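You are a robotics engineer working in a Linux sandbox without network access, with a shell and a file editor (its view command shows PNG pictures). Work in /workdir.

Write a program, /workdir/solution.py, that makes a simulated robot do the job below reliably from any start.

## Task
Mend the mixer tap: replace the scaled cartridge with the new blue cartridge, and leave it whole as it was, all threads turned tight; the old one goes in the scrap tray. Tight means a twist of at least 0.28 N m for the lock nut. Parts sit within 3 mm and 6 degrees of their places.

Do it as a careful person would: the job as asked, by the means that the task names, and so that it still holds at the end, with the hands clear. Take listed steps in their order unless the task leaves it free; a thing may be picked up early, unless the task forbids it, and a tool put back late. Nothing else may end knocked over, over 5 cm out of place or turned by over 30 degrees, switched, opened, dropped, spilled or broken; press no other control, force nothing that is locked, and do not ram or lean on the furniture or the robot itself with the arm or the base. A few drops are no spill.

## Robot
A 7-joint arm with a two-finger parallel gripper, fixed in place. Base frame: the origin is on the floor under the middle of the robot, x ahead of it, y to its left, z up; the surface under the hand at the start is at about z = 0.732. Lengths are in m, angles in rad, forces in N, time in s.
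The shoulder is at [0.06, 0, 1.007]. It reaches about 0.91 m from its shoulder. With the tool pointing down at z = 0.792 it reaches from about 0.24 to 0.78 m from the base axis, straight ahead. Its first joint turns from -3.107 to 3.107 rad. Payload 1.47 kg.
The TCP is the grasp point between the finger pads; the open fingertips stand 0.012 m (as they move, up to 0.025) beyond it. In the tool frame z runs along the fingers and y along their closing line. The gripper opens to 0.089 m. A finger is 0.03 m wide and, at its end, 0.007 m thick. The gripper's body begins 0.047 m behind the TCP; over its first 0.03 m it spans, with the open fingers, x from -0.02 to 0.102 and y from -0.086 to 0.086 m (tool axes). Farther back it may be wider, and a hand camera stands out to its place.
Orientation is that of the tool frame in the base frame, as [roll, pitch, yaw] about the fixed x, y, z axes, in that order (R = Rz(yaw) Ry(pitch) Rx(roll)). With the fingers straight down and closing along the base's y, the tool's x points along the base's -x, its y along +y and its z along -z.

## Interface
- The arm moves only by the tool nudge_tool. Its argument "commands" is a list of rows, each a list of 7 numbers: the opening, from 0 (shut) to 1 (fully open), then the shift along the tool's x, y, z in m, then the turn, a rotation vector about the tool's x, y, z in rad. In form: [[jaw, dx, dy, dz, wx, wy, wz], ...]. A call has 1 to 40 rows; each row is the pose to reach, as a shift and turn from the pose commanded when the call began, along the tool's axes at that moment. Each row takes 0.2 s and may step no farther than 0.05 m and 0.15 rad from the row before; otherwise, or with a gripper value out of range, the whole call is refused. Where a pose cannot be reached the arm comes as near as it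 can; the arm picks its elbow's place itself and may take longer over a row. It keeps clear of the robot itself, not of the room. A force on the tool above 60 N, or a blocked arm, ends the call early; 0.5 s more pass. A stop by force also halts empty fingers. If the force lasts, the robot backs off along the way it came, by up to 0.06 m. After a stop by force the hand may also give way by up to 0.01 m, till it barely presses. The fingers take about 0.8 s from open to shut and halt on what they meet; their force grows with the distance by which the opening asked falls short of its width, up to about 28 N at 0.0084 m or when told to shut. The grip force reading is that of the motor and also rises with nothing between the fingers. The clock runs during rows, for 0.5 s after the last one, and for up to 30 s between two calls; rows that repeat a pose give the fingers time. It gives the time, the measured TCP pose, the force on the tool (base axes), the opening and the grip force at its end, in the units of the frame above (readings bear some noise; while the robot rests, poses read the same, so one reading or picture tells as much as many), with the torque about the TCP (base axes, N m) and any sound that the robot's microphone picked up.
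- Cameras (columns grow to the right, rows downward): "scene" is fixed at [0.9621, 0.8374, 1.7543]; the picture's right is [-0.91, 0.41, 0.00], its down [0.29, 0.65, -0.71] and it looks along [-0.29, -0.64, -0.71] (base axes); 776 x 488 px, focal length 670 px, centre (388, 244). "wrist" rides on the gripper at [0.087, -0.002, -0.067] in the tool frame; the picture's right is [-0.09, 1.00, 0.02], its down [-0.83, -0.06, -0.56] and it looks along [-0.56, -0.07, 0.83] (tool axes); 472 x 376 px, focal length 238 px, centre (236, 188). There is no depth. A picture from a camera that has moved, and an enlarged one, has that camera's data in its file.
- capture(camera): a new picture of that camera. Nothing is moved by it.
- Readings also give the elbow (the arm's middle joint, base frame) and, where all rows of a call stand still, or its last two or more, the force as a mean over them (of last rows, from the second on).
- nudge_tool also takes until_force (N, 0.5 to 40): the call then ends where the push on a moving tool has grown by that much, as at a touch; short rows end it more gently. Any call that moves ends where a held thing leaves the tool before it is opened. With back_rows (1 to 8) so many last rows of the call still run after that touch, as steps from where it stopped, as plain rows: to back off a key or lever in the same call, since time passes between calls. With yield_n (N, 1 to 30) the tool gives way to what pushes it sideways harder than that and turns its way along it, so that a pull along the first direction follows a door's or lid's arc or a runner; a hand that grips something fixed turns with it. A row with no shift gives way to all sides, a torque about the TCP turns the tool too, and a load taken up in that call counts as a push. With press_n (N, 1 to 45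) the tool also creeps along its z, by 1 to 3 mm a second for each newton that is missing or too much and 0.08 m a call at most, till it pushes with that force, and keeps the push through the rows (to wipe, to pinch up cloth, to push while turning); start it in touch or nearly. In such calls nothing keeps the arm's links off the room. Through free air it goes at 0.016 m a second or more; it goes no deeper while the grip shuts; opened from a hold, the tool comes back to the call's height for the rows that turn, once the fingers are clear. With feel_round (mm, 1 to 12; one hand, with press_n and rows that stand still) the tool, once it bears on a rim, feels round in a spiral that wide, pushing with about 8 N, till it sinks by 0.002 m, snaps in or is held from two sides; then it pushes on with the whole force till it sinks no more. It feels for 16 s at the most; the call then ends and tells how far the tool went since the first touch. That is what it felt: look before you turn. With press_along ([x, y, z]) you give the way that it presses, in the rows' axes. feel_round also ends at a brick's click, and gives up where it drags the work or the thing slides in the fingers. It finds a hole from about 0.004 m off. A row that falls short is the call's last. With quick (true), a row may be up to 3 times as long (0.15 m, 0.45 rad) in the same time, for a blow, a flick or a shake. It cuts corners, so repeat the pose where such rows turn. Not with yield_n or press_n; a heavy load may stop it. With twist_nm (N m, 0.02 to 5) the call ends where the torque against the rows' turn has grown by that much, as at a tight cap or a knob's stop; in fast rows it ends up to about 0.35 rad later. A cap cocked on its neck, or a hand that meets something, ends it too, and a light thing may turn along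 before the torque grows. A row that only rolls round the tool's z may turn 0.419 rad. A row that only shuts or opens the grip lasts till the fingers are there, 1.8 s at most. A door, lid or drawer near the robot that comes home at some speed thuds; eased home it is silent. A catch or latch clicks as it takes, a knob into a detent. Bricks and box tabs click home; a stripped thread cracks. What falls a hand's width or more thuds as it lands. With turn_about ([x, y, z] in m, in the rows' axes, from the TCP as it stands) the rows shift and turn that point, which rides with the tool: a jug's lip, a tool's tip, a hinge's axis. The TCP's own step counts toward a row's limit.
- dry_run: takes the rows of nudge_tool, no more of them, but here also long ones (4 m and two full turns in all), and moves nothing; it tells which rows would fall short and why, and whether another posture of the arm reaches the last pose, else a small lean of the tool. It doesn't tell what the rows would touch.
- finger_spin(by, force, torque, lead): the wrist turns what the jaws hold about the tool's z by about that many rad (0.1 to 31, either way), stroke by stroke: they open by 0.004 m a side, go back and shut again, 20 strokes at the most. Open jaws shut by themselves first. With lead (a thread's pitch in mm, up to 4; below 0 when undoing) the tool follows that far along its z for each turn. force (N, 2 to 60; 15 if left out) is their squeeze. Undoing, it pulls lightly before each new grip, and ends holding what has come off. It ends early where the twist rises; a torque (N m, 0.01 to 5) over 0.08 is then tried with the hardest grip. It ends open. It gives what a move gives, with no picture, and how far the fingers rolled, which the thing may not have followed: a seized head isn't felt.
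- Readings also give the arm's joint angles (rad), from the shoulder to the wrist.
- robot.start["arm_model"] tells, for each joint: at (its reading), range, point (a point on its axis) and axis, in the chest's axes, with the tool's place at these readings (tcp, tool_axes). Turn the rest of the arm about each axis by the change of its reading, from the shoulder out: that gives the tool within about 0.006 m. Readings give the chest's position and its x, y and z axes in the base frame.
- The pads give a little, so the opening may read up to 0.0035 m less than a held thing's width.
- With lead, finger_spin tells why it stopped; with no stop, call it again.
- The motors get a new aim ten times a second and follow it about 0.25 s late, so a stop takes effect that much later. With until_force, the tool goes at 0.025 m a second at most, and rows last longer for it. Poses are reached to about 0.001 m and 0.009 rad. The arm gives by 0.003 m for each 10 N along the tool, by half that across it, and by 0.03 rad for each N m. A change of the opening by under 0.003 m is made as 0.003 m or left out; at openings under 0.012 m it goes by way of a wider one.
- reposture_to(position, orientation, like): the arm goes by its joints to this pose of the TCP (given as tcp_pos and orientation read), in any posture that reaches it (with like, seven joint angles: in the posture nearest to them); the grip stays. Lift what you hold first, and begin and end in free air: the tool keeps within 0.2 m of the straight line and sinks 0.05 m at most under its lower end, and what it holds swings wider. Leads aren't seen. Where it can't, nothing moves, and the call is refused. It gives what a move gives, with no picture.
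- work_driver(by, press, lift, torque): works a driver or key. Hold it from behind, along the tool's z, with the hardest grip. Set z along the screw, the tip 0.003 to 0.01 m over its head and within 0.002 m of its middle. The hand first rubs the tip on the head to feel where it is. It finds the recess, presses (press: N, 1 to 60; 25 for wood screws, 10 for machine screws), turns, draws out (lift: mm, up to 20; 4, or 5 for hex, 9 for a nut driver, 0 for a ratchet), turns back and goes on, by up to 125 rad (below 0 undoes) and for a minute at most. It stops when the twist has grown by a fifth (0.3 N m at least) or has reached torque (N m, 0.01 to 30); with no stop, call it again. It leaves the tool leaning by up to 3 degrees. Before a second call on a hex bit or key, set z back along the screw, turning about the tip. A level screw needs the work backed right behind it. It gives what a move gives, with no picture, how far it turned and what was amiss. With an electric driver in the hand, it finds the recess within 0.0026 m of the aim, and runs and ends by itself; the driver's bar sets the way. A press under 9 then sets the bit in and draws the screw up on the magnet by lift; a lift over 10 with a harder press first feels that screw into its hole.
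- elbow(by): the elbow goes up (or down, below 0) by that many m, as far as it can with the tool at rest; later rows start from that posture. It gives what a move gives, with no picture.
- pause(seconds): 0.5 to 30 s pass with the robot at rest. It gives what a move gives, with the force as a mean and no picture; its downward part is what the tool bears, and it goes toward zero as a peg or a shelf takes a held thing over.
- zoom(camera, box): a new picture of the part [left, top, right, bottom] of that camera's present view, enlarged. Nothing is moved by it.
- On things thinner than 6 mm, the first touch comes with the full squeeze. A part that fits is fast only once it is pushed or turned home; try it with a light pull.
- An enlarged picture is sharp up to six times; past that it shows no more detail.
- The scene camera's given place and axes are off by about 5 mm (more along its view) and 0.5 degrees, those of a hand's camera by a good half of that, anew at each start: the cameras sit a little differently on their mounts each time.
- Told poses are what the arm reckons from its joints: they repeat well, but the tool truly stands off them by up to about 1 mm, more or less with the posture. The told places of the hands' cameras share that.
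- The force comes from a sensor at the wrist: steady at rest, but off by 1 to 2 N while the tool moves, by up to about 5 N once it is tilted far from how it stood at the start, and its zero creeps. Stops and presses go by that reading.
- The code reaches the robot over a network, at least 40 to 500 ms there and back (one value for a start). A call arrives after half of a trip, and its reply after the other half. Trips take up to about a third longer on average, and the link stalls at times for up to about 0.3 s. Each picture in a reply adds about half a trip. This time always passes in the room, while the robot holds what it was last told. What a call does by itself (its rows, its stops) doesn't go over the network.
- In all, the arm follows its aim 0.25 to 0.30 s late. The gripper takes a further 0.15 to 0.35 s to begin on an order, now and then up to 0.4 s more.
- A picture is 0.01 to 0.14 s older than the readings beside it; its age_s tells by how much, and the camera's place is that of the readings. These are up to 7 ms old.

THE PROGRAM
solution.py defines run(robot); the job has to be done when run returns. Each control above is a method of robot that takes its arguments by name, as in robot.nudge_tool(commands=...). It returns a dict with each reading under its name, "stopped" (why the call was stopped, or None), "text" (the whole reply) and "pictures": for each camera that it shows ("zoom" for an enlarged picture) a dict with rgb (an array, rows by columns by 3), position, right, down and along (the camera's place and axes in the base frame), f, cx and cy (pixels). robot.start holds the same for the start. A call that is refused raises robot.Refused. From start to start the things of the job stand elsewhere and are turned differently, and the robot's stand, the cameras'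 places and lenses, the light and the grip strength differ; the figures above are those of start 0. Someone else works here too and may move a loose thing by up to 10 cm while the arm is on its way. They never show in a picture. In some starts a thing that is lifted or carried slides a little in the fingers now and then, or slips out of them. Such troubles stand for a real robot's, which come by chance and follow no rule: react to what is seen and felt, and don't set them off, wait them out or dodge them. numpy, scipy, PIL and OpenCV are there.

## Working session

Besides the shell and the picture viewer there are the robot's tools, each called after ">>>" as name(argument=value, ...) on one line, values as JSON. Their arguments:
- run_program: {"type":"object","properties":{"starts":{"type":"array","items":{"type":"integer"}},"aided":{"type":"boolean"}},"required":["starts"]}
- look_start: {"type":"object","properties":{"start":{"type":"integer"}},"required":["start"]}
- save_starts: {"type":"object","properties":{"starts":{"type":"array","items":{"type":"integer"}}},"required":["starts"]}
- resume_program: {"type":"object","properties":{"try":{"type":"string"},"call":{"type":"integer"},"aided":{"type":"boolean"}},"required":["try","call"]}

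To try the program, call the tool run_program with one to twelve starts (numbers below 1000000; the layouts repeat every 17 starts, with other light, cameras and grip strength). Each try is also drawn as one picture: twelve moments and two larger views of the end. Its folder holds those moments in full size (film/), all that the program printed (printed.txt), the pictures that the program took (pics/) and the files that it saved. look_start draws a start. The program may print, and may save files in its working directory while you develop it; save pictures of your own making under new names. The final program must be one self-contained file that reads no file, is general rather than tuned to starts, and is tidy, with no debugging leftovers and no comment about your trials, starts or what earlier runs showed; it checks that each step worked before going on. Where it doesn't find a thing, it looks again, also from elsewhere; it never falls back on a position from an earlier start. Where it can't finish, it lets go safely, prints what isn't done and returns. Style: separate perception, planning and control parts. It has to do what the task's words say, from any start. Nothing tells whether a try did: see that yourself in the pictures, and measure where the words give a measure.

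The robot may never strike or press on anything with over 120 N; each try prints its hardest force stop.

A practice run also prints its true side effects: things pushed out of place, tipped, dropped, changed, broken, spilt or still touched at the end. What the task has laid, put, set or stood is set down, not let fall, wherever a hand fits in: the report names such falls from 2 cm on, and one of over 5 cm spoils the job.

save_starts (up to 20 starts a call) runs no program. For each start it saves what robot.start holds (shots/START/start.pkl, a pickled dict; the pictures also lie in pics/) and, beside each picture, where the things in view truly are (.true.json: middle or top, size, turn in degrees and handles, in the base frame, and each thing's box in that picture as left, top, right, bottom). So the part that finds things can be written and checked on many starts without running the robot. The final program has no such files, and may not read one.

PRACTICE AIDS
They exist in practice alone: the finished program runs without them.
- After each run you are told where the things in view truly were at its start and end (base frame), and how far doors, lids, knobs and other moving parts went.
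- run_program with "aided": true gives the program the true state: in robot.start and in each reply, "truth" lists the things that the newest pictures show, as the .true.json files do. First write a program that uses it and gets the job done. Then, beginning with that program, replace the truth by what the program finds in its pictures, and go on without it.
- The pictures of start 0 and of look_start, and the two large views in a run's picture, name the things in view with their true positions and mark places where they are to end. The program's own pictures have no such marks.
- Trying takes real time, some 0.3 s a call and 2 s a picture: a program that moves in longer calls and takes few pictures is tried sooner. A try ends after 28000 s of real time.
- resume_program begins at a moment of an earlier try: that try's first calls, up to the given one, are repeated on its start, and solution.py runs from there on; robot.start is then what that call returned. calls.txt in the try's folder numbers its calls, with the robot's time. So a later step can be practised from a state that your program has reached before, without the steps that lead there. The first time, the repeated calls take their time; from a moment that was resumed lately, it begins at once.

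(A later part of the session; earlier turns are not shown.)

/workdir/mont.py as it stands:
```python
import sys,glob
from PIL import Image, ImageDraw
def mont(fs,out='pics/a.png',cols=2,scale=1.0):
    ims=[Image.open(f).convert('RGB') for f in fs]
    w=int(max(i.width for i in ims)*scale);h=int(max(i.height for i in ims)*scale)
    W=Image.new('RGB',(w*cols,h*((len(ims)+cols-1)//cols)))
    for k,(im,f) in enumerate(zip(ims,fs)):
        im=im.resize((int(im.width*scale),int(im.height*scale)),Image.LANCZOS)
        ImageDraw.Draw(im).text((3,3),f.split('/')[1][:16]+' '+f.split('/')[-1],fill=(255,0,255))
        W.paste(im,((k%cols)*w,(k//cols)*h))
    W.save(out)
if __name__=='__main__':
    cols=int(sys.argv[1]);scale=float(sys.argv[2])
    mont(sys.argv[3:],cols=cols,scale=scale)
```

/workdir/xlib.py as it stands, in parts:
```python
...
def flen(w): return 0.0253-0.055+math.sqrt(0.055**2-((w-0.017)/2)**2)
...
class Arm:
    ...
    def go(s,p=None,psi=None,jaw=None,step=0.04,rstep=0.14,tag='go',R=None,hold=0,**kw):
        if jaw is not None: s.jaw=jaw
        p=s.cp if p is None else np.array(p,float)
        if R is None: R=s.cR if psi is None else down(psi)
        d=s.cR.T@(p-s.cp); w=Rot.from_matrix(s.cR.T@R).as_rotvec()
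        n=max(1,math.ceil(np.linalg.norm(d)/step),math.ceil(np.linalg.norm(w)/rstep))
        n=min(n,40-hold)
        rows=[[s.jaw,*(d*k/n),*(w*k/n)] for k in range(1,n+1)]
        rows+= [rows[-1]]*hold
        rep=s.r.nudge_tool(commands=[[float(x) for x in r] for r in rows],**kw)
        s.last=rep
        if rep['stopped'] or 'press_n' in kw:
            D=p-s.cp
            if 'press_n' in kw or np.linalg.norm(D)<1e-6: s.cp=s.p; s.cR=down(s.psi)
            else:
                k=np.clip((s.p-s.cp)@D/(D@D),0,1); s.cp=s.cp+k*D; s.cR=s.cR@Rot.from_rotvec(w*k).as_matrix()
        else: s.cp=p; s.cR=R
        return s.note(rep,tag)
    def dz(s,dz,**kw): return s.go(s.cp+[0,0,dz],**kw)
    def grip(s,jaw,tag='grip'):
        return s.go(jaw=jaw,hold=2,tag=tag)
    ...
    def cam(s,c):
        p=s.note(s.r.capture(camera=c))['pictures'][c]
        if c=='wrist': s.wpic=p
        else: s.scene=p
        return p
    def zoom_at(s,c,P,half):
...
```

```bash
cd /workdir; d=$(ls -d runs/* | tail -1); echo $d; head -8 $d/printed.txt | cut -c1-450; python3 mont.py 3 0.7 $d/pics/*zoom.png
```

```text
runs/008_start0
1[spin] t=85.2 p=[0.6457, 0.0918, 0.8898] psi=105.1 e=[0. 0. 0.] er=[-1.  4. -0.] F=[0.0, 0.0, -0.1] T=[0.0, 0.01, -0.01] w=0.0614 gf=0.1 mean force: [0.01, 0.06, -0.15] | fingers rolled: -3.142 | strokes: 2
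dict_keys(['stopped', 'text', 't', 'tcp_pos', 'orientation', 'contact_force', 'mean force', 'wrist_torque', 'grip_width', 'gripper_force', 'joint angles', 'elbow', 'chest position', 'chest axes', 'fingers rolled', 'strokes', 'truth', 'pictures'])
{'name': 'lock nut', 'centre': [0.646, 0.092, 0.869], 'size': [0.042, 0.042, 0.02], 'yaw': -36.0, 'tilt': 0, 'foot_top_z': [0.859, 0.878]}
3[spin] t=107.0 p=[0.6462, 0.0905, 0.8905] psi=104.9 e=[0. 0. 0.] er=[-5.  4. -0.] F=[-0.1, 0.1, -0.2] T=[0.01, -0.01, -0.01] w=0.0614 gf=0.0 mean force: [-0.11, 0.02, -0.23] | fingers rolled: -3.142 | strokes: 2

{'name': 'lock nut', 'centre': [0.646, 0.092, 0.869], 'size': [0.042, 0.042, 0.02], 'yaw': 144.0, 'tilt': 0, 'foot_top_z': [0.859, 0.879]}
5[spin] t=129.4 p=[0.6457, 0.0912, 0.8913] psi=105.1 e=[0. 0. 0.] er=[-4. -3.  0.] F=[-0.1, 0.0, -0.4] T=[0.0, -0.02, 0.0] w=0.0611 gf=0.0 mean force: [-0.23, -0.05, -0.45] | fingers rolled: -3.142 | strokes: 2
```

View /workdir/pics/a.png

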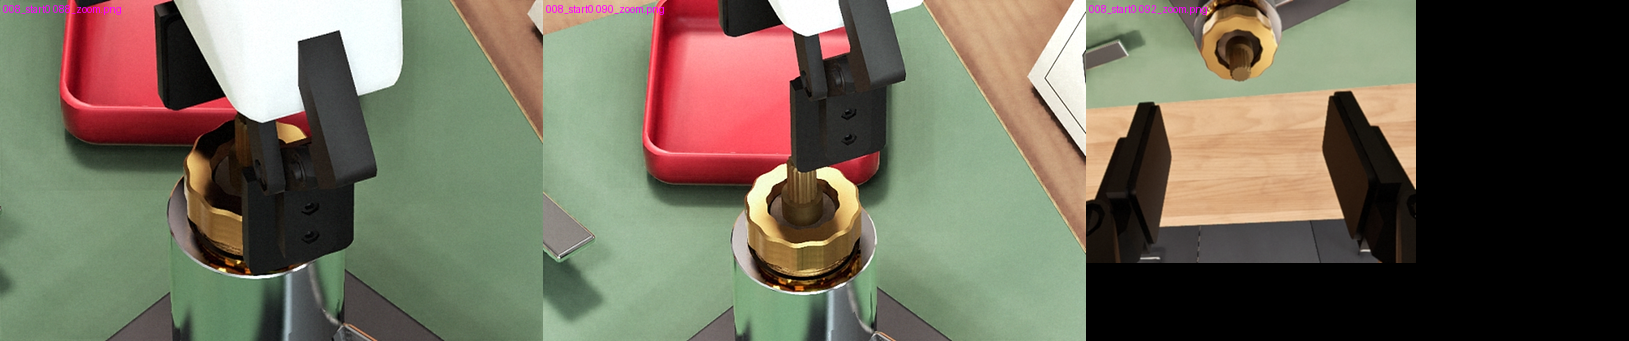

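```bash
cd /workdir; d=$(ls -d runs/* | tail -1); grep -v '^$' $d/printed.txt | head -18 | sed -e "s/'size'.*0.02\],//" -e 's/e=\[0. 0. 0.\]//' -e 's/mean force[^|]*|//' | cut -c1-250
```

```text
1[spin] t=85.2 p=[0.6457, 0.0918, 0.8898] psi=105.1  er=[-1.  4. -0.] F=[0.0, 0.0, -0.1] T=[0.0, 0.01, -0.01] w=0.0614 gf=0.1  fingers rolled: -3.142 | strokes: 2
dict_keys(['stopped', 'text', 't', 'tcp_pos', 'orientation', 'contact_force', 'mean force', 'wrist_torque', 'grip_width', 'gripper_force', 'joint angles', 'elbow', 'chest position', 'chest axes', 'fingers rolled', 'strokes', 'truth', 'pictures'])
{'name': 'lock nut', 'centre': [0.646, 0.092, 0.869],  'yaw': -36.0, 'tilt': 0, 'foot_top_z': [0.859, 0.878]}
3[spin] t=107.0 p=[0.6462, 0.0905, 0.8905] psi=104.9  er=[-5.  4. -0.] F=[-0.1, 0.1, -0.2] T=[0.01, -0.01, -0.01] w=0.0614 gf=0.0  fingers rolled: -3.142 | strokes: 2
{'name': 'lock nut', 'centre': [0.646, 0.092, 0.869],  'yaw': 144.0, 'tilt': 0, 'foot_top_z': [0.859, 0.879]}
5[spin] t=129.4 p=[0.6457, 0.0912, 0.8913] psi=105.1  er=[-4. -3.  0.] F=[-0.1, 0.0, -0.4] T=[0.0, -0.02, 0.0] w=0.0611 gf=0.0  fingers rolled: -3.142 | strokes: 2
{'name': 'lock nut', 'centre': [0.646, 0.092, 0.87],  'yaw': -36.0, 'tilt': 0, 'foot_top_z': [0.86, 0.88]}
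7[spin] t=150.7 p=[0.6455, 0.091, 0.8912] psi=164.9  er=[ 4. -8.  0.] F=[0.1, -0.2, -0.2] T=[0.04, 0.0, -0.01] w=0.0614 gf=0.2  fingers rolled: -3.142 | strokes: 2
{'name': 'lock nut', 'centre': [0.646, 0.092, 0.871],  'yaw': 144.0, 'tilt': 0, 'foot_top_z': [0.861, 0.881]}
9[spin] t=191.2 p=[0.646, 0.0907, 0.8917] psi=104.7  er=[  6. -10.  -0.] F=[-0.3, 0.0, -0.1] T=[0.0, -0.06, -0.01] w=0.0614 gf=0.0  fingers rolled: -3.142 | strokes: 3
{'name': 'lock nut', 'centre': [0.646, 0.092, 0.871],  'yaw': -83.0, 'tilt': 0, 'foot_top_z': [0.861, 0.881]}
11[spin] t=220.7 p=[0.6455, 0.0908, 0.8929] psi=162.5  er=[  3. -10.   0.] F=[-0.2, -0.1, -0.2] T=[0.03, -0.04, 0.0] w=0.0621 gf=0.1  fingers rolled: -3.142 | strokes: 3
{'name': 'lock nut', 'centre': [0.645, 0.092, 0.871],  'yaw': -82.0, 'tilt': 0, 'foot_top_z': [0.861, 0.881]}
13[spin] t=251.3 p=[0.6457, 0.0905, 0.8944] psi=167.5  er=[ 6. -8.  0.] F=[-0.2, 0.1, 0.0] T=[0.0, -0.05, 0.0] w=0.0624 gf=0.1  fingers rolled: -3.142 | strokes: 3
{'name': 'lock nut', 'centre': [0.646, 0.091, 0.871],  'yaw': -81.0, 'tilt': 0, 'foot_top_z': [0.861, 0.881]}
15[spin] t=288.1 p=[0.6452, 0.0907, 0.8951] psi=166.9  er=[ 3. -1.  0.] F=[-0.5, 0.4, -0.1] T=[-0.06, -0.09, 0.0] w=0.0614 gf=0.0  fingers rolled: -3.142 | strokes: 3
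{'name': 'lock nut', 'centre': [0.646, 0.091, 0.871],  'yaw': -80.0, 'tilt': 0, 'foot_top_z': [0.861, 0.881]}
17[spin] t=317.4 p=[0.6461, 0.0908, 0.8961] psi=165.1  er=[-2. -2. -0.] F=[-0.7, 0.2, 0.1] T=[-0.02, -0.13, -0.02] w=0.0621 gf=0.0  fingers rolled: -3.142 | strokes: 3
```

View /workdir/runs/008_start0/film.png

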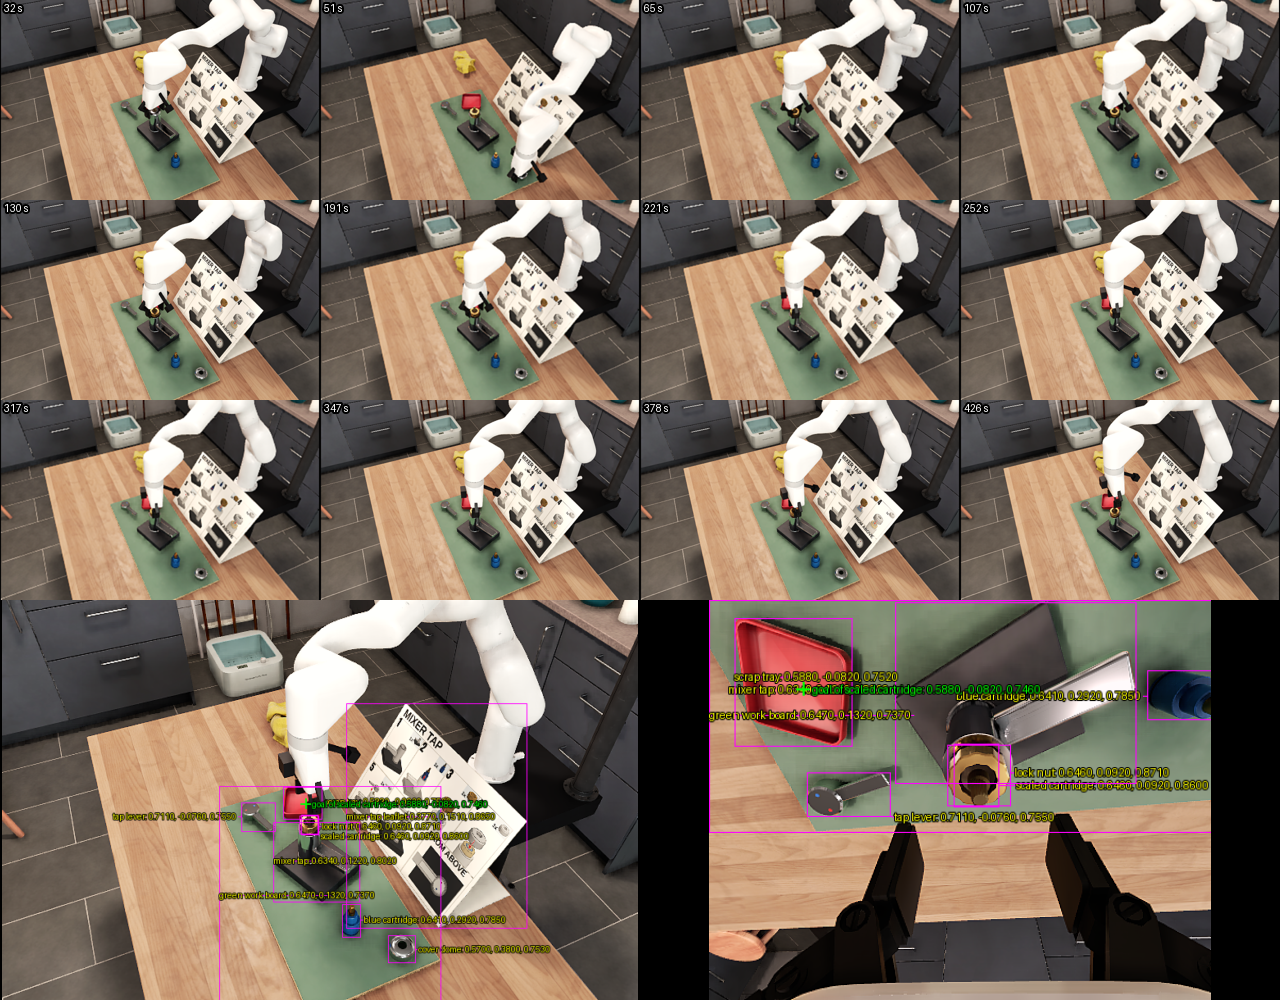

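```bash
cd /workdir; cat > x1.py <<'EOF'
def run(robot):
    a=Arm(robot)
    c=np.array([0.646,0.092,0.873]); zb=0.742; dz0=0.862
    a.jaw=0.69
    a.go([0.646,0.092,0.892],math.radians(0))
    a.grip(0)
    for k in range(16):
        a.go(a.cp+[0,0,0.0015*0.2/6.283],psi=a.cpsi+0.2)
        if k%3==0 or k>9: a.cam('scene'); print(a.truth['lock nut']['yaw'],a.truth['lock nut']['foot_top_z'],a.truth.get('mixer tap',{}).get('yaw'))
        if abs(a.last['wrist_torque'][2])>0.15: break
    for k in range(5):
        a.dz(0.001)
    a.cam('scene'); print(a.truth['lock nut'])
    a.zoom_at('scene',c,0.05)
EOF
cat xlib.py x1.py > solution.py; sed -n 39,50p runs/008_start0/calls.txt
```

```text
39 85.2 s finger_spin
40 85.6 s capture
41 107.0 s finger_spin
42 107.4 s capture
43 129.4 s finger_spin
44 129.8 s capture
45 150.7 s finger_spin
46 151.1 s capture
47 191.2 s finger_spin
48 191.6 s capture
49 220.7 s finger_spin
50 221.1 s capture
```

>>> resume_program(try="008_start0", call=45, aided=true)

```text
start 0: the program ran to its end; ended at 193 s after 35 calls; force stops 0; side effects: tap nut is still touched; picture: runs/009_start0/film.png
truly, at the start (base frame, m): blue cartridge middle [0.641, 0.292, 0.785], turned -80.0 degrees; cover dome middle [0.646, 0.092, 0.873], turned -165.0 degrees; tap lever middle [0.637, 0.126, 0.899], turned -165.0 degrees; scrap tray top [0.588, -0.082, 0.746], turned 64.0 degrees; mixer tap leaflet middle [0.377, 0.151, 0.865], turned 91.0 degrees
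truly, at the end (base frame, m): blue cartridge middle [0.642, 0.292, 0.785], turned -80.0 degrees; lock nut middle [0.646, 0.093, 0.875], turned -33.0 degrees; cover dome middle [0.57, 0.38, 0.753], turned -165.0 degrees; tap lever middle [0.711, -0.076, 0.755], turned -165.0 degrees; scaled cartridge middle [0.646, 0.092, 0.86], turned -165.0 degrees; scrap tray top [0.588, -0.082, 0.746], turned 64.0 degrees; mixer tap middle [0.637, 0.124, 0.802], turned -165.0 degrees; green work board middle [0.647, 0.132, 0.737], turned 89.0 degrees; scrap tray middle [0.588, -0.082, 0.752], turned 64.0 degrees; mixer tap leaflet middle [0.377, 0.151, 0.865], turned 91.0 degrees
] F=[-1.5, -1.9, 0.3] T=[-0.01, -0.01, 0.0] w=0.0413 gf=27.5 
-136.0 [0.861, 0.881] -165.0
13[go] t=170.8 p=[0.6461, 0.0915, 0.8921] psi=91.7 e=[ 0.1 -0.5 -0.3] er=[ 2. -6.  1.] F=[-0.3, -0.6, -0.1] T=[0.01, -0.02, 0.0] w=0.0413 gf=27.2 
14[go] t=172.2 p=[0.646, 0.0915, 0.8921] psi=103.5 e=[ 0.  -0.5 -0.3] er=[ 3. -4.  6.] F=[0.0, -0.3, 0.1] T=[0.02, 0.02, 0.0] w=0.0413 gf=28.0 
15[go] t=173.5 p=[0.646, 0.0915, 0.892] psi=114.5 e=[ 0.  -0.5 -0.5] er=[ 4. -4. -2.] F=[-0.2, -0.1, 0.0] T=[0.03, -0.02, -0.01] w=0.0413 gf=27.7 
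-102.0 [0.861, 0.881] -165.0
17[go] t=175.5 p=[0.6462, 0.0915, 0.892] psi=126.2 e=[ 0.2 -0.5 -0.5] er=[ 3. -5.  3.] F=[-1.8, -2.1, 0.4] T=[0.02, 0.01, -0.01] w=0.0413 gf=27.4 
-90.0 [0.861, 0.881] -165.0
19[go] t=177.4 p=[0.6461, 0.0916, 0.892] psi=137.6 e=[ 0.1 -0.4 -0.6] er=[ 1. -4.  2.] F=[-0.3, -0.9, -0.1] T=[0.03, -0.03, -0.01] w=0.0413 gf=28.0 
-78.0 [0.861, 0.881] -165.0
21[go] t=179.3 p=[0.6461, 0.0916, 0.892] psi=149.3 e=[ 0.1 -0.4 -0.6] er=[ 2. -4.  6.] F=[-0.2, -0.2, 0.0] T=[0.02, -0.03, -0.01] w=0.0413 gf=27.2 
-67.0 [0.861, 0.881] -165.0
23[go] t=181.3 p=[0.6462, 0.0915, 0.892] psi=160.6 e=[ 0.2 -0.5 -0.7] er=[ 1. -2.  3.] F=[-1.6, -1.5, 0.3] T=[0.0, 0.06, -0.01] w=0.0413 gf=27.7 
-55.0 [0.861, 0.881] -165.0
25[go] t=183.2 p=[0.646, 0.0916, 0.892] psi=171.9 e=[ 0.  -0.4 -0.7] er=[ 3. -2.  0.] F=[-0.9, -0.8, -0.1] T=[-0.01, -0.05, -0.01] w=0.0413 gf=28.0 
-44.0 [0.861, 0.881] -165.0
27[go] t=185.1 p=[0.6458, 0.0916, 0.8921] psi=-176.6 e=[-0.2 -0.4 -0.7] er=[-0. -7.  1.] F=[-0.2, -0.2, -0.1] T=[0.02, -0.02, 0.0] w=0.0413 gf=27.4 
-33.0 [0.861, 0.881] -165.0
29[go] t=187.0 p=[0.6458, 0.0916, 0.8921] psi=-176.7 e=[-0.2 -0.4 -1.7] er=[-0. -7. -1.] F=[-0.3, -0.1, -0.1] T=[0.02, -0.03, 0.0] w=0.0413 gf=27.5 
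30[go] t=188.3 p=[0.6458, 0.0917, 0.8932] psi=-176.7 e=[-0.2 -0.3 -1.6] er=[-1. -7. -1.] F=[-0.8, -1.4, -0.9] T=[-0.04, -0.04, 0.0] w=0.0413 gf=27.6 
31[go] t=189.4 p=[0.6459, 0.0918, 0.8944] psi=-176.7 e=[-0.1 -0.2 -1.4] er=[-0. -7. -1.] F=[-0.2, -0.5, -1.1] T=[0.0, -0.05, -0.01] w=0.0413 gf=28.1 
32[go] t=190.5 p=[0.6457, 0.092, 0.8952] psi=-176.7 e=[-0.3  0.  -1.6] er=[-0. -7. -1.] F=[-0.3, 0.1, -0.9] T=[0.01, -0.05, -0.01] w=0.0413 gf=27.7 
33[go] t=191.6 p=[0.6458, 0.0918, 0.8961] psi=-176.7 e=[-0.2 -0.2 -1.7] er=[-0. -7. -1.] F=[-0.2, 0.1, -1.2] T=[0.0, -0.03, -0.02] w=0.0413 gf=28.1 
{'name': 'lock nut', 'centre': [0.646, 0.093, 0.876], 'size': [0.042, 0.042, 0.02], 'yaw': -33.0, 'tilt': 1, 'foot_top_z': [0.865, 0.886]}
```

```bash
cd /workdir; d=$(ls -d runs/* | tail -1); echo $d; head -12 $d/printed.txt | cut -c1-250
```

```text
runs/009_start0
1[go] t=155.8 p=[0.6458, 0.0918, 0.8921] psi=0.0 e=[-0.2 -0.2  0.1] er=[-1. -7. -0.] F=[0.0, -0.2, -0.2] T=[0.05, -0.01, -0.01] w=0.0614 gf=0.0 
2[grip] t=158.5 p=[0.6459, 0.0911, 0.8921] psi=0.1 e=[-0.1 -0.9  0.1] er=[-2. -7.  2.] F=[-1.5, -2.2, 0.2] T=[-0.23, 0.07, 0.03] w=0.0413 gf=27.9 mean force: [-0.95, -1.42, 0.16]
3[go] t=159.8 p=[0.6459, 0.0912, 0.8921] psi=11.2 e=[-0.1 -0.8  0.1] er=[-2. -8. -4.] F=[-2.1, -2.3, 0.3] T=[0.0, -0.05, -0.05] w=0.0413 gf=27.5 
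155.0 [0.861, 0.881] -165.0
5[go] t=161.7 p=[0.6461, 0.0914, 0.8922] psi=23.0 e=[ 0.1 -0.6  0.1] er=[  3. -11.   1.] F=[-1.8, -2.5, 0.0] T=[-0.04, 0.02, 0.0] w=0.0413 gf=27.9 
6[go] t=163.0 p=[0.6461, 0.0916, 0.8922] psi=34.2 e=[ 0.1 -0.4  0.1] er=[-2. -7. -3.] F=[-0.6, -0.7, -0.1] T=[-0.02, -0.02, -0.01] w=0.0413 gf=28.0 
7[go] t=164.3 p=[0.6461, 0.0915, 0.8921] psi=46.0 e=[ 0.1 -0.5 -0.1] er=[-1. -8.  3.] F=[-0.1, -0.5, 0.1] T=[0.02, -0.01, -0.01] w=0.0413 gf=27.6 
-170.0 [0.861, 0.881] -165.0
9[go] t=166.3 p=[0.6461, 0.0915, 0.8921] psi=57.4 e=[ 0.1 -0.5 -0.1] er=[ 1. -8.  2.] F=[-0.2, -0.2, 0.0] T=[0.02, -0.04, -0.02] w=0.0413 gf=27.0 
10[go] t=167.6 p=[0.6461, 0.0915, 0.8921] psi=68.8 e=[ 0.1 -0.5 -0.2] er=[ 3. -7.  1.] F=[-0.1, -0.2, 0.0] T=[0.03, -0.02, -0.01] w=0.0413 gf=28.1 
11[go] t=168.9 p=[0.6462, 0.0915, 0.8921] psi=80.4 e=[ 0.2 -0.5 -0.2] er=[ 2. -6.  3.] F=[-1.5, -1.9, 0.3] T=[-0.01, -0.01, 0.0] w=0.0413 gf=27.5 
-136.0 [0.861, 0.881] -165.0
```

```bash
cd /workdir; cat > x1.py <<'EOF'
def run(robot):
    a=Arm(robot)
    c=np.array([0.646,0.092,0.873]); zb=0.742; dz0=0.862
    psi=math.radians(105)
    a.jaw=0
    a.go([0.646,0.092,0.95],step=0.004)
    a.go(psi=psi)
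    a.zoom_at('wrist',a.p-[0,0,0.02],0.035)
    a.zoom_at('scene',a.p-[0,0,0.04],0.05)
    q=[0.72,0.36]
    a.go([0.68,0.36,a.cp[2]])
    q=[0.66,0.38]
    a.go([*q,zb+0.045])
    a.go([*q,zb+0.02],step=0.002,until_force=3)
    a.grip(0.7)
    a.dz(0.05)
    a.zoom_at('wrist',[*q,zb+0.02],0.04)
    print(a.truth['lock nut'])
    a.go([*q,0.95])
    a.go([c[0],c[1],0.95])
    a.zoom_at('wrist',c,0.04)
    a.zoom_at('scene',c,0.04)
    a.go([c[0],c[1],dz0+0.002+flen(0.025)],step=0.01,jaw=0.5)
    a.grip(0)
    for k in range(7): a.dz(0.002)
    a.dz(0.07,step=0.004)
    a.zoom_at('scene',a.p-[0,0,0.06],0.06)
    a.zoom_at('wrist',a.p-[0,0,0.04],0.05)
    q=[0.588,-0.082]
    a.go([*q,a.cp[2]])
    a.go([*q,zb+0.09])
    a.go([*q,zb+0.06],step=0.002,until_force=3)
    a.grip(0.6)
    a.go([*q,0.96])
    a.go([c[0]+0.02,c[1]-0.08,0.96])
    a.zoom_at('wrist',[c[0],c[1],0.84],0.04)
    a.zoom_at('scene',[c[0],c[1],0.85],0.04)
    a.zoom_at('scene',[*q,0.78],0.06)
    print(a.truth['scaled cartridge'],a.truth['mixer tap'])
EOF
cat xlib.py x1.py > solution.py; tail -1 runs/009_start0/calls.txt
```

```text
80 192.7 s zoom
```

>>> resume_program(try="009_start0", call=78, aided=true)

```text
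start 0: the program ran to its end; ended at 254 s after 41 calls; force stops 0; side effects: none; picture: runs/010_start0/film.png
truly, at the start (base frame, m): blue cartridge middle [0.641, 0.292, 0.785], turned -80.0 degrees; cover dome middle [0.646, 0.092, 0.873], turned -165.0 degrees; tap lever middle [0.637, 0.126, 0.899], turned -165.0 degrees; scrap tray top [0.588, -0.082, 0.746], turned 64.0 degrees; mixer tap leaflet middle [0.377, 0.151, 0.865], turned 91.0 degrees
truly, at the end (base frame, m): blue cartridge middle [0.642, 0.292, 0.785], turned -80.0 degrees; lock nut middle [0.656, 0.352, 0.752], turned -115.0 degrees; cover dome middle [0.57, 0.38, 0.753], turned -165.0 degrees; tap lever middle [0.711, -0.076, 0.755], turned -165.0 degrees; scaled cartridge middle [0.645, 0.092, 0.86], turned -165.0 degrees; scrap tray top [0.588, -0.082, 0.746], turned 64.0 degrees; mixer tap middle [0.637, 0.124, 0.802], turned -165.0 degrees; scrap tray middle [0.588, -0.082, 0.752], turned 64.0 degrees; green work board middle [0.647, 0.132, 0.737], turned 89.0 degrees; mixer tap leaflet middle [0.377, 0.151, 0.865], turned 91.0 degrees
[0.2, -1.1, -0.3] T=[-0.01, -0.06, -0.01] w=0.0 gf=21.9 mean force: [0.43, -0.58, -0.08]
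21[go] t=224.8 p=[0.6418, 0.0626, 0.89] psi=105.3 e=[ -4.2 -29.4  -1.2] er=[ 1. -5.  5.] F=[-0.3, -1.0, -0.6] T=[-0.01, -0.03, -0.01] w=0.0 gf=22.1 
22[go] t=225.9 p=[0.642, 0.0628, 0.892] psi=105.3 e=[ -4.  -29.2  -1.2] er=[ 1. -5.  5.] F=[-0.3, -0.4, -0.4] T=[-0.01, -0.05, -0.01] w=0.0 gf=21.7 
23[go] t=227.1 p=[0.6421, 0.0624, 0.8944] psi=105.3 e=[ -3.9 -29.6  -0.8] er=[ 1. -5.  5.] F=[-0.4, -0.2, -0.3] T=[-0.01, -0.06, -0.01] w=0.0 gf=21.9 
24[go] t=228.2 p=[0.6417, 0.0626, 0.8966] psi=105.3 e=[ -4.3 -29.4  -0.6] er=[ 1. -5.  5.] F=[-0.2, 0.1, -0.3] T=[-0.02, -0.04, -0.01] w=0.0 gf=22.1 
25[go] t=229.4 p=[0.6417, 0.0627, 0.8987] psi=105.3 e=[ -4.3 -29.3  -0.5] er=[ 1. -5.  5.] F=[-0.4, 0.1, -0.2] T=[0.01, -0.08, -0.02] w=0.0 gf=22.1 
26[go] t=230.5 p=[0.6418, 0.0632, 0.9007] psi=105.2 e=[ -4.2 -28.8  -0.5] er=[ 1. -5.  3.] F=[-0.3, 0.1, -0.2] T=[0.0, -0.07, -0.01] w=0.0 gf=21.7 
27[go] t=231.6 p=[0.6418, 0.0634, 0.9018] psi=105.3 e=[ -4.2 -28.6  -1.4] er=[ 1. -5.  5.] F=[-0.3, -0.1, -0.3] T=[0.02, -0.06, 0.0] w=0.0 gf=22.0 
28[go] t=236.3 p=[0.6413, 0.063, 0.9722] psi=105.3 e=[ -4.7 -29.   -1. ] er=[ 1. -5.  5.] F=[-0.3, -0.1, -0.1] T=[0.03, -0.07, -0.01] w=0.0 gf=21.8 
32[go] t=240.0 p=[0.5841, -0.1107, 0.9712] psi=105.3 e=[ -3.9 -28.7  -2. ] er=[ 3. -6.  5.] F=[-0.5, 0.4, 0.0] T=[-0.02, -0.09, -0.01] w=0.0 gf=21.9 
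33[go] t=241.7 p=[0.5847, -0.111, 0.8299] psi=105.3 e=[ -3.3 -29.   -2.1] er=[ 3. -5.  5.] F=[0.3, 0.6, -0.3] T=[-0.07, 0.02, -0.01] w=0.0 gf=21.8 
34[go] t=245.6 p=[0.5847, -0.111, 0.7995] psi=105.3 e=[ -3.3 -29.   -2.5] er=[ 3. -5.  5.] F=[-0.3, 0.2, 0.1] T=[-0.02, -0.06, 0.0] w=0.0 gf=22.3 
35[grip] t=247.9 p=[0.5847, -0.111, 0.7997] psi=105.3 e=[ -3.3 -29.   -2.3] er=[ 1. -5.  5.] F=[-0.4, 0.2, 0.1] T=[-0.02, -0.07, 0.01] w=0.0538 gf=0.0 mean force: [-0.36, 0.23, 0.07]
36[go] t=249.7 p=[0.5838, -0.1115, 0.9581] psi=105.3 e=[ -4.2 -29.5  -1.9] er=[ 2. -7.  5.] F=[-0.5, 0.0, -0.3] T=[0.01, -0.1, -0.01] w=0.0538 gf=0.0 
37[go] t=251.6 p=[0.6613, -0.0169, 0.9582] psi=105.3 e=[ -4.7 -28.9  -1.8] er=[ 2. -3.  5.] F=[-0.4, 0.3, -0.4] T=[-0.03, -0.07, 0.0] w=0.0538 gf=0.0 
{'name': 'scaled cartridge', 'centre': [0.645, 0.092, 0.86], 'size': [0.036, 0.036, 0.086], 'yaw': -165.0, 'tilt': 1, 'foot_top_z': [0.817, 0.903]} {'name': 'mixer tap', 'centre': [0.637, 0.124, 0.802], 'size': [0.125, 0.18, 0.12], 'yaw': -165.0, 'tilt': 0, 'foot_top_z': [0.742, 0.862]}
```

```bash
cd /workdir; d=$(ls -d runs/* | tail -1); echo $d; head -16 $d/printed.txt | cut -c1-170;  python3 mont.py 4 0.55 $d/pics/*zoom.png
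```

```text
runs/010_start0
1[go] t=195.3 p=[0.646, 0.0921, 0.9509] psi=-176.7 e=[0.  0.1 0.9] er=[ 0. -9. -0.] F=[0.1, 0.0, -1.3] T=[0.01, 0.0, -0.02] w=0.0413 gf=27.7 
2[go] t=198.3 p=[0.6453, 0.0921, 0.9501] psi=105.3 e=[-0.7  0.1  0.1] er=[ 1. -5.  5.] F=[0.0, 0.1, -1.0] T=[0.0, -0.02, -0.01] w=0.0413 gf=27.6 
7[go] t=203.4 p=[0.6742, 0.3312, 0.9509] psi=105.3 e=[ -5.8 -28.8   0.9] er=[ 2. -8.  5.] F=[-0.2, 0.1, -1.2] T=[-0.02, -0.04, 0.0] w=0.0413 gf=27.8 out of reach, approac
8[go] t=205.5 p=[0.6567, 0.3521, 0.7888] psi=105.3 e=[ -3.3 -27.9   1.8] er=[ 2. -8.  5.] F=[-0.3, 0.2, -0.5] T=[-0.02, -0.07, -0.01] w=0.0406 gf=26.4 
9[go] t=208.6 p=[0.6561, 0.3519, 0.7731] psi=105.3 e=[ -3.9 -28.1   0. ] er=[ 2. -6.  5.] F=[-0.3, 0.0, 0.2] T=[0.01, -0.02, 0.0] w=0.0406 gf=26.8 stopped in row 11: the 
10[grip] t=210.6 p=[0.6561, 0.3519, 0.7731] psi=105.3 e=[ -3.9 -28.1   0. ] er=[ 2. -6.  5.] F=[-0.1, 0.1, 0.0] T=[-0.01, -0.02, -0.01] w=0.0624 gf=0.1 mean force: [-0.18
11[go] t=211.9 p=[0.655, 0.3512, 0.8221] psi=105.3 e=[ -5.  -28.8  -1. ] er=[ 1. -5.  5.] F=[-0.5, -0.2, -0.6] T=[0.03, -0.09, -0.01] w=0.0624 gf=0.1 
{'name': 'lock nut', 'centre': [0.656, 0.352, 0.752], 'size': [0.042, 0.042, 0.02], 'yaw': -115.0, 'tilt': 0, 'foot_top_z': [0.742, 0.762]}
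14[go] t=214.9 p=[0.6542, 0.3512, 0.9495] psi=105.3 e=[ -5.8 -28.8  -0.5] er=[ 2. -6.  5.] F=[-0.1, 0.1, -0.7] T=[-0.02, -0.02, 0.0] w=0.0624 gf=0.1 
15[go] t=217.5 p=[0.6415, 0.0627, 0.949] psi=105.2 e=[ -4.5 -29.3  -1. ] er=[ 3. -5.  3.] F=[-0.2, -0.2, -0.4] T=[0.03, -0.04, -0.02] w=0.0624 gf=0.0 
19[go] t=221.5 p=[0.6419, 0.0632, 0.8882] psi=105.3 e=[ -4.1 -28.8  -1. ] er=[ 1. -5.  5.] F=[-0.1, 0.0, 0.0] T=[0.02, -0.02, 0.0] w=0.0445 gf=0.0 
20[grip] t=223.6 p=[0.6419, 0.0629, 0.8884] psi=105.2 e=[ -4.1 -29.1  -0.8] er=[ 1. -5.  3.] F=[0.2, -1.1, -0.3] T=[-0.01, -0.06, -0.01] w=0.0 gf=21.9 mean force: [0.43, 
21[go] t=224.8 p=[0.6418, 0.0626, 0.89] psi=105.3 e=[ -4.2 -29.4  -1.2] er=[ 1. -5.  5.] F=[-0.3, -1.0, -0.6] T=[-0.01, -0.03, -0.01] w=0.0 gf=22.1 
22[go] t=225.9 p=[0.642, 0.0628, 0.892] psi=105.3 e=[ -4.  -29.2  -1.2] er=[ 1. -5.  5.] F=[-0.3, -0.4, -0.4] T=[-0.01, -0.05, -0.01] w=0.0 gf=21.7 
23[go] t=227.1 p=[0.6421, 0.0624, 0.8944] psi=105.3 e=[ -3.9 -29.6  -0.8] er=[ 1. -5.  5.] F=[-0.4, -0.2, -0.3] T=[-0.01, -0.06, -0.01] w=0.0 gf=21.9 
24[go] t=228.2 p=[0.6417, 0.0626, 0.8966] psi=105.3 e=[ -4.3 -29.4  -0.6] er=[ 1. -5.  5.] F=[-0.2, 0.1, -0.3] T=[-0.02, -0.04, -0.01] w=0.0 gf=22.1 
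```

View /workdir/pics/a.png

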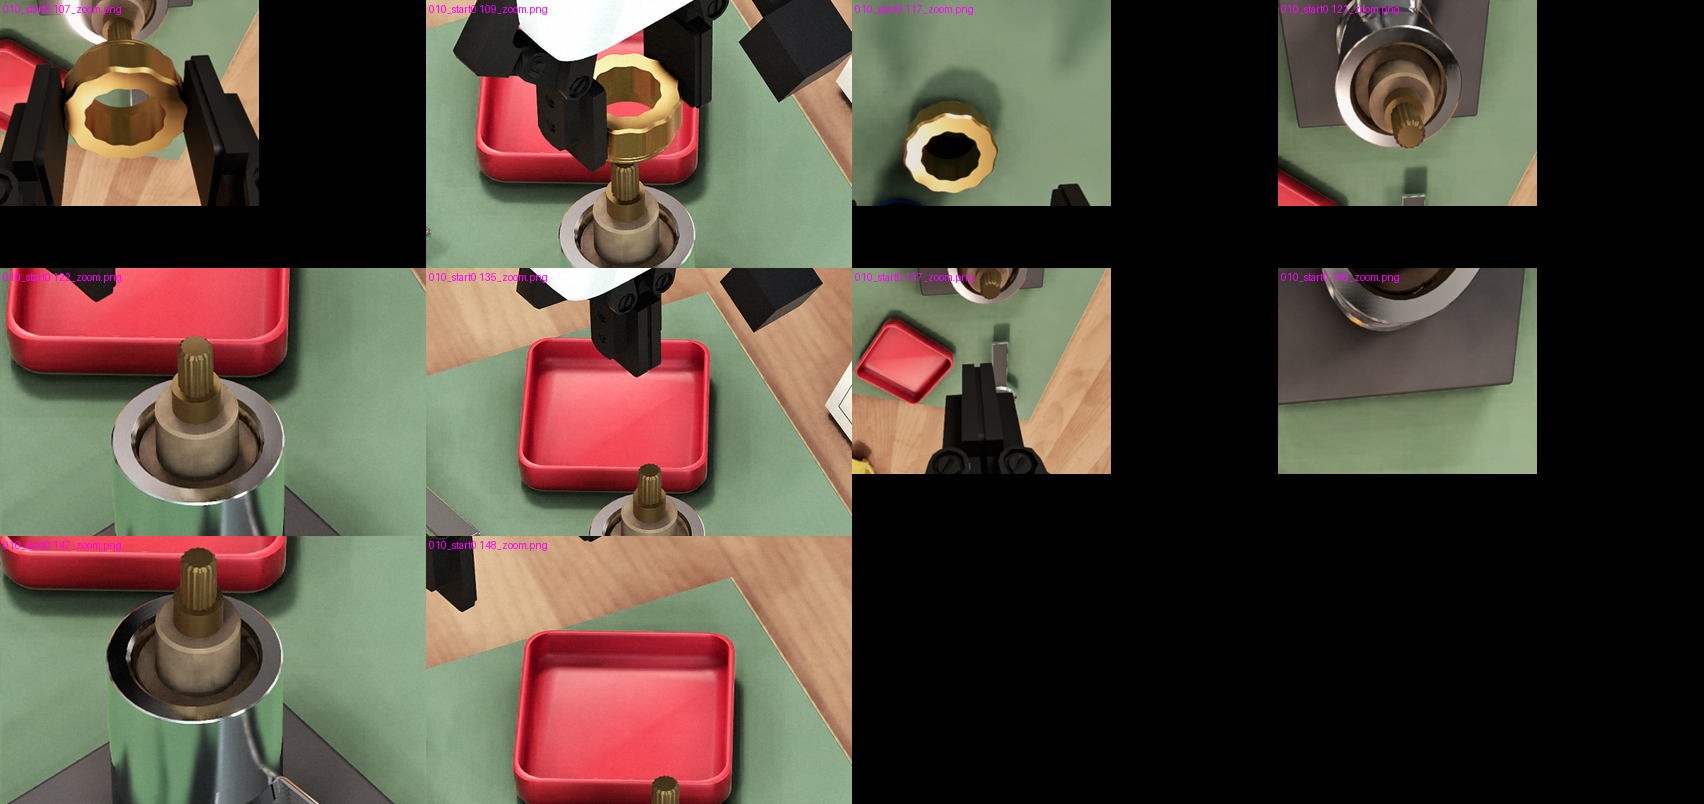

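```bash
cd /workdir; python3 - <<'EOF'
s=open('xlib.py').read()
s=s.replace("        else: s.cp=p; s.cR=R\n","        elif 'out of reach' in rep['text']: s.cp=s.p; s.cR=s.R\n        else: s.cp=p; s.cR=R\n")
open('xlib.py','w').write(s)
EOF
cat > x1.py <<'EOF'
def run(robot):
    a=Arm(robot)
    c=np.array([0.6455,0.092,0.873]); zb=0.742; dz0=0.862
    psi=math.radians(105)
    a.go([c[0],c[1],0.95])
    a.go([c[0],c[1],dz0+0.002+flen(0.025)],step=0.01,jaw=0.5)
    a.grip(0)
    for k in range(5): a.dz(0.002)
    a.dz(0.07,step=0.004)
    a.zoom_at('scene',a.p-[0,0,0.06],0.06)
    a.zoom_at('wrist',a.p-[0,0,0.04],0.05)
    q=[0.588,-0.082]
    a.go([*q,a.cp[2]])
    a.go([*q,zb+0.09])
    a.go([*q,zb+0.06],step=0.002,until_force=3)
    a.grip(0.6)
    a.go([*q,0.96])
    a.go([c[0]+0.015,c[1]-0.06,0.96])
    a.zoom_at('wrist',[c[0],c[1],0.84],0.04)
    a.zoom_at('scene',[c[0],c[1],0.85],0.04)
    a.zoom_at('scene',[*q,0.78],0.06)
    print(a.truth['scaled cartridge'],a.truth['mixer tap'])
    b=np.array([0.6415,0.292])
    a.go([*b,0.96])
    a.go([*b,0.87])
    a.zoom_at('wrist',[*b,0.79],0.05)
    a.go([*b,zb+0.047+flen(0.025)],step=0.01,jaw=0.5)
    a.grip(0)
    a.go([*b,0.97])
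    a.zoom_at('scene',a.p-[0,0,0.05],0.04)
    a.go([c[0],c[1],0.97])
    a.go([c[0],c[1],0.94])
    a.zoom_at('wrist',a.p-[0,0,0.06],0.05)
    a.go([c[0],c[1],0.885],step=0.002,until_force=4)
    a.zoom_at('scene',[c[0],c[1],0.87],0.04)
    print(a.truth['blue cartridge'])
EOF
cat xlib.py x1.py > solution.py; sed -n 90,94p runs/010_start0/calls.txt
```

```text
90 212.3 s capture
91 212.9 s zoom
92 214.9 s nudge_tool
93 217.5 s nudge_tool
94 217.9 s capture
```

>>> resume_program(try="010_start0", call=92, aided=true)

```text
start 0: the program ran to its end; ended at 270 s after 37 calls; force stops 0; side effects: tap cartridge is still touched; picture: runs/011_start0/film.png
truly, at the start (base frame, m): blue cartridge middle [0.641, 0.292, 0.785], turned -80.0 degrees; cover dome middle [0.646, 0.092, 0.873], turned -165.0 degrees; tap lever middle [0.637, 0.126, 0.899], turned -165.0 degrees; scrap tray top [0.588, -0.082, 0.746], turned 64.0 degrees; mixer tap leaflet middle [0.377, 0.151, 0.865], turned 91.0 degrees
truly, at the end (base frame, m): blue cartridge middle [0.646, 0.092, 0.901], turned -80.0 degrees; lock nut middle [0.656, 0.352, 0.752], turned -111.0 degrees; cover dome middle [0.57, 0.38, 0.753], turned -165.0 degrees; tap lever middle [0.711, -0.076, 0.755], turned -165.0 degrees; scaled cartridge middle [0.589, -0.082, 0.788], turned -165.0 degrees; scrap tray top [0.588, -0.082, 0.746], turned 64.0 degrees; mixer tap middle [0.637, 0.124, 0.802], turned -165.0 degrees; green work board middle [0.647, 0.132, 0.737], turned 89.0 degrees; scrap tray middle [0.588, -0.082, 0.752], turned 64.0 degrees; mixer tap leaflet middle [0.377, 0.151, 0.865], turned 91.0 degrees
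5.3 e=[ 1.1 -0.1  0. ] er=[ 1. -5.  0.] F=[-0.2, 0.2, 0.2] T=[-0.02, -0.1, -0.01] w=0.025 gf=28.1 stopped in row 9: the force on the tool changed by as much as was asked; the commanded pose now lies on the row's line, as far along as the tool got
17[grip] t=242.9 p=[0.5891, -0.0822, 0.8172] psi=105.3 e=[ 1.1 -0.2  0. ] er=[ 3. -5. -0.] F=[-0.3, 0.2, -0.1] T=[-0.02, -0.06, -0.01] w=0.0538 gf=0.1 mean force: [-0.38, 0.17, -0.09]
18[go] t=244.6 p=[0.5874, -0.0822, 0.9602] psi=105.2 e=[-0.6 -0.2  0.2] er=[ 4. -6. -2.] F=[-0.2, 0.0, -0.5] T=[0.01, -0.05, 0.0] w=0.0538 gf=0.1 
19[go] t=246.5 p=[0.6606, 0.0317, 0.9616] psi=105.2 e=[ 0.1 -0.3  1.6] er=[ 1. -5. -2.] F=[-0.3, -0.2, 0.4] T=[0.03, -0.07, 0.0] w=0.0538 gf=0.0 
{'name': 'scaled cartridge', 'centre': [0.589, -0.082, 0.788], 'size': [0.036, 0.036, 0.086], 'yaw': -165.0, 'tilt': 0, 'foot_top_z': [0.746, 0.831]} {'name': 'mixer tap', 'centre': [0.637, 0.124, 0.802], 'size': [0.125, 0.18, 0.12], 'yaw': -165.0, 'tilt': 0, 'foot_top_z': [0.742, 0.862]}
24[go] t=251.9 p=[0.6428, 0.291, 0.9627] psi=105.3 e=[ 1.3 -1.   2.7] er=[ 4. -7. -0.] F=[-0.4, 0.2, 0.0] T=[-0.02, -0.08, -0.01] w=0.0538 gf=0.2 
25[go] t=253.4 p=[0.6435, 0.2916, 0.8733] psi=105.2 e=[ 2.  -0.4  3.3] er=[ 4. -8. -2.] F=[-0.3, 0.1, 0.3] T=[0.0, -0.07, -0.01] w=0.0538 gf=0.1 
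28[go] t=257.5 p=[0.6428, 0.2925, 0.8162] psi=105.3 e=[1.3 0.5 2. ] er=[ 2. -7. -0.] F=[-0.3, 0.1, 0.0] T=[0.0, -0.06, 0.0] w=0.0448 gf=0.0 
29[grip] t=259.6 p=[0.6428, 0.2924, 0.8161] psi=105.3 e=[1.3 0.4 1.9] er=[ 2. -7. -0.] F=[-0.5, 0.0, 0.1] T=[0.0, -0.05, -0.01] w=0.025 gf=27.7 mean force: [-0.48, 0.04, 0.15]
30[go] t=261.5 p=[0.6414, 0.2919, 0.9717] psi=105.3 e=[-0.1 -0.1  1.7] er=[ 4. -7. -0.] F=[0.0, 0.0, -0.1] T=[0.02, -0.02, 0.0] w=0.025 gf=28.0 
32[go] t=264.5 p=[0.6452, 0.091, 0.9714] psi=105.3 e=[-0.3 -1.   1.4] er=[ 2. -7. -0.] F=[-0.3, 0.2, -0.3] T=[-0.01, -0.06, -0.01] w=0.025 gf=27.7 
33[go] t=265.7 p=[0.6453, 0.0913, 0.9401] psi=105.3 e=[-0.2 -0.7  0.1] er=[ 3. -5. -0.] F=[-0.2, 0.3, -0.7] T=[-0.03, -0.03, 0.0] w=0.025 gf=27.8 
36[go] t=269.4 p=[0.646, 0.0918, 0.9317] psi=105.3 e=[ 0.5 -0.2  0. ] er=[ 4. -8. -0.] F=[0.3, 0.4, 0.4] T=[0.0, -0.1, 0.01] w=0.025 gf=28.0 stopped in row 8: the force on the tool changed by as much as was asked; the commanded pose now lies on the row's line, as far along as the tool got
{'name': 'blue cartridge', 'centre': [0.646, 0.092, 0.901], 'size': [0.036, 0.036, 0.086], 'yaw': -80.0, 'tilt': 1, 'foot_top_z': [0.857, 0.944]}
```

```bash
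cd /workdir; d=$(ls -d runs/* | tail -1); echo $d; head -16 $d/printed.txt | cut -c1-170;  python3 mont.py 4 0.55 $d/pics/*zoom.png
```

```text
runs/011_start0
1[go] t=217.3 p=[0.6448, 0.0925, 0.9493] psi=105.3 e=[-0.7  0.5 -0.7] er=[ 5. -6. -0.] F=[-0.4, 0.5, -0.2] T=[-0.03, -0.08, -0.01] w=0.0614 gf=0.0 
2[go] t=219.6 p=[0.6462, 0.0917, 0.8883] psi=105.3 e=[ 0.7 -0.3 -0.9] er=[ 1. -5.  0.] F=[-0.3, -0.2, 0.0] T=[0.03, -0.07, -0.01] w=0.0448 gf=0.0 
3[grip] t=221.5 p=[0.646, 0.0918, 0.8885] psi=105.3 e=[ 0.5 -0.2 -0.7] er=[ 3. -5. -0.] F=[-0.3, 0.0, 0.0] T=[0.01, -0.08, 0.0] w=0.025 gf=27.7 mean force: [-0.67, -0.19,
4[go] t=222.6 p=[0.646, 0.0918, 0.8885] psi=105.3 e=[ 0.5 -0.2 -2.7] er=[ 3. -5. -0.] F=[1.2, 0.1, -3.9] T=[0.02, -0.09, 0.0] w=0.025 gf=28.0 
5[go] t=223.7 p=[0.646, 0.0918, 0.8896] psi=105.3 e=[ 0.5 -0.2 -3.6] er=[ 3. -5. -0.] F=[0.3, 0.1, -7.1] T=[0.02, -0.1, 0.0] w=0.025 gf=27.9 
6[go] t=224.8 p=[0.6458, 0.0918, 0.8916] psi=105.3 e=[ 0.3 -0.2 -3.6] er=[ 3. -5. -0.] F=[-0.5, -0.1, -7.2] T=[0.02, -0.07, -0.01] w=0.025 gf=27.7 
7[go] t=226.0 p=[0.6457, 0.0919, 0.8942] psi=105.3 e=[ 0.2 -0.1 -3. ] er=[ 3. -5. -0.] F=[-0.6, 0.1, -7.3] T=[0.01, -0.06, -0.01] w=0.025 gf=27.6 
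8[go] t=227.3 p=[0.6457, 0.0917, 0.8986] psi=105.3 e=[ 0.2 -0.3 -0.6] er=[ 3. -5. -0.] F=[-0.9, -0.1, -6.7] T=[0.02, -0.03, -0.02] w=0.025 gf=27.9 
9[go] t=231.8 p=[0.6457, 0.0919, 0.9684] psi=105.3 e=[ 0.2 -0.1 -0.8] er=[ 3. -5. -0.] F=[-0.4, 0.1, -0.8] T=[-0.02, -0.07, -0.01] w=0.025 gf=28.2 
14[go] t=236.3 p=[0.587, -0.0829, 0.9679] psi=105.2 e=[-1.  -0.9 -1.3] er=[ 3. -5. -2.] F=[-0.5, 0.0, -0.6] T=[0.01, -0.09, -0.02] w=0.025 gf=28.3 
15[go] t=238.1 p=[0.5889, -0.082, 0.8305] psi=105.2 e=[ 0.9  0.  -1.5] er=[ 2. -6. -2.] F=[-0.3, 0.1, -0.6] T=[-0.01, -0.06, 0.0] w=0.025 gf=28.2 
16[go] t=240.8 p=[0.5891, -0.0821, 0.8172] psi=105.3 e=[ 1.1 -0.1  0. ] er=[ 1. -5.  0.] F=[-0.2, 0.2, 0.2] T=[-0.02, -0.1, -0.01] w=0.025 gf=28.1 stopped in row 9: the f
17[grip] t=242.9 p=[0.5891, -0.0822, 0.8172] psi=105.3 e=[ 1.1 -0.2  0. ] er=[ 3. -5. -0.] F=[-0.3, 0.2, -0.1] T=[-0.02, -0.06, -0.01] w=0.0538 gf=0.1 mean force: [-0.38,
18[go] t=244.6 p=[0.5874, -0.0822, 0.9602] psi=105.2 e=[-0.6 -0.2  0.2] er=[ 4. -6. -2.] F=[-0.2, 0.0, -0.5] T=[0.01, -0.05, 0.0] w=0.0538 gf=0.1 
19[go] t=246.5 p=[0.6606, 0.0317, 0.9616] psi=105.2 e=[ 0.1 -0.3  1.6] er=[ 1. -5. -2.] F=[-0.3, -0.2, 0.4] T=[0.03, -0.07, 0.0] w=0.0538 gf=0.0 
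{'name': 'scaled cartridge', 'centre': [0.589, -0.082, 0.788], 'size': [0.036, 0.036, 0.086], 'yaw': -165.0, 'tilt': 0, 'foot_top_z': [0.746, 0.831]} {'name': 'mixer tap'
```

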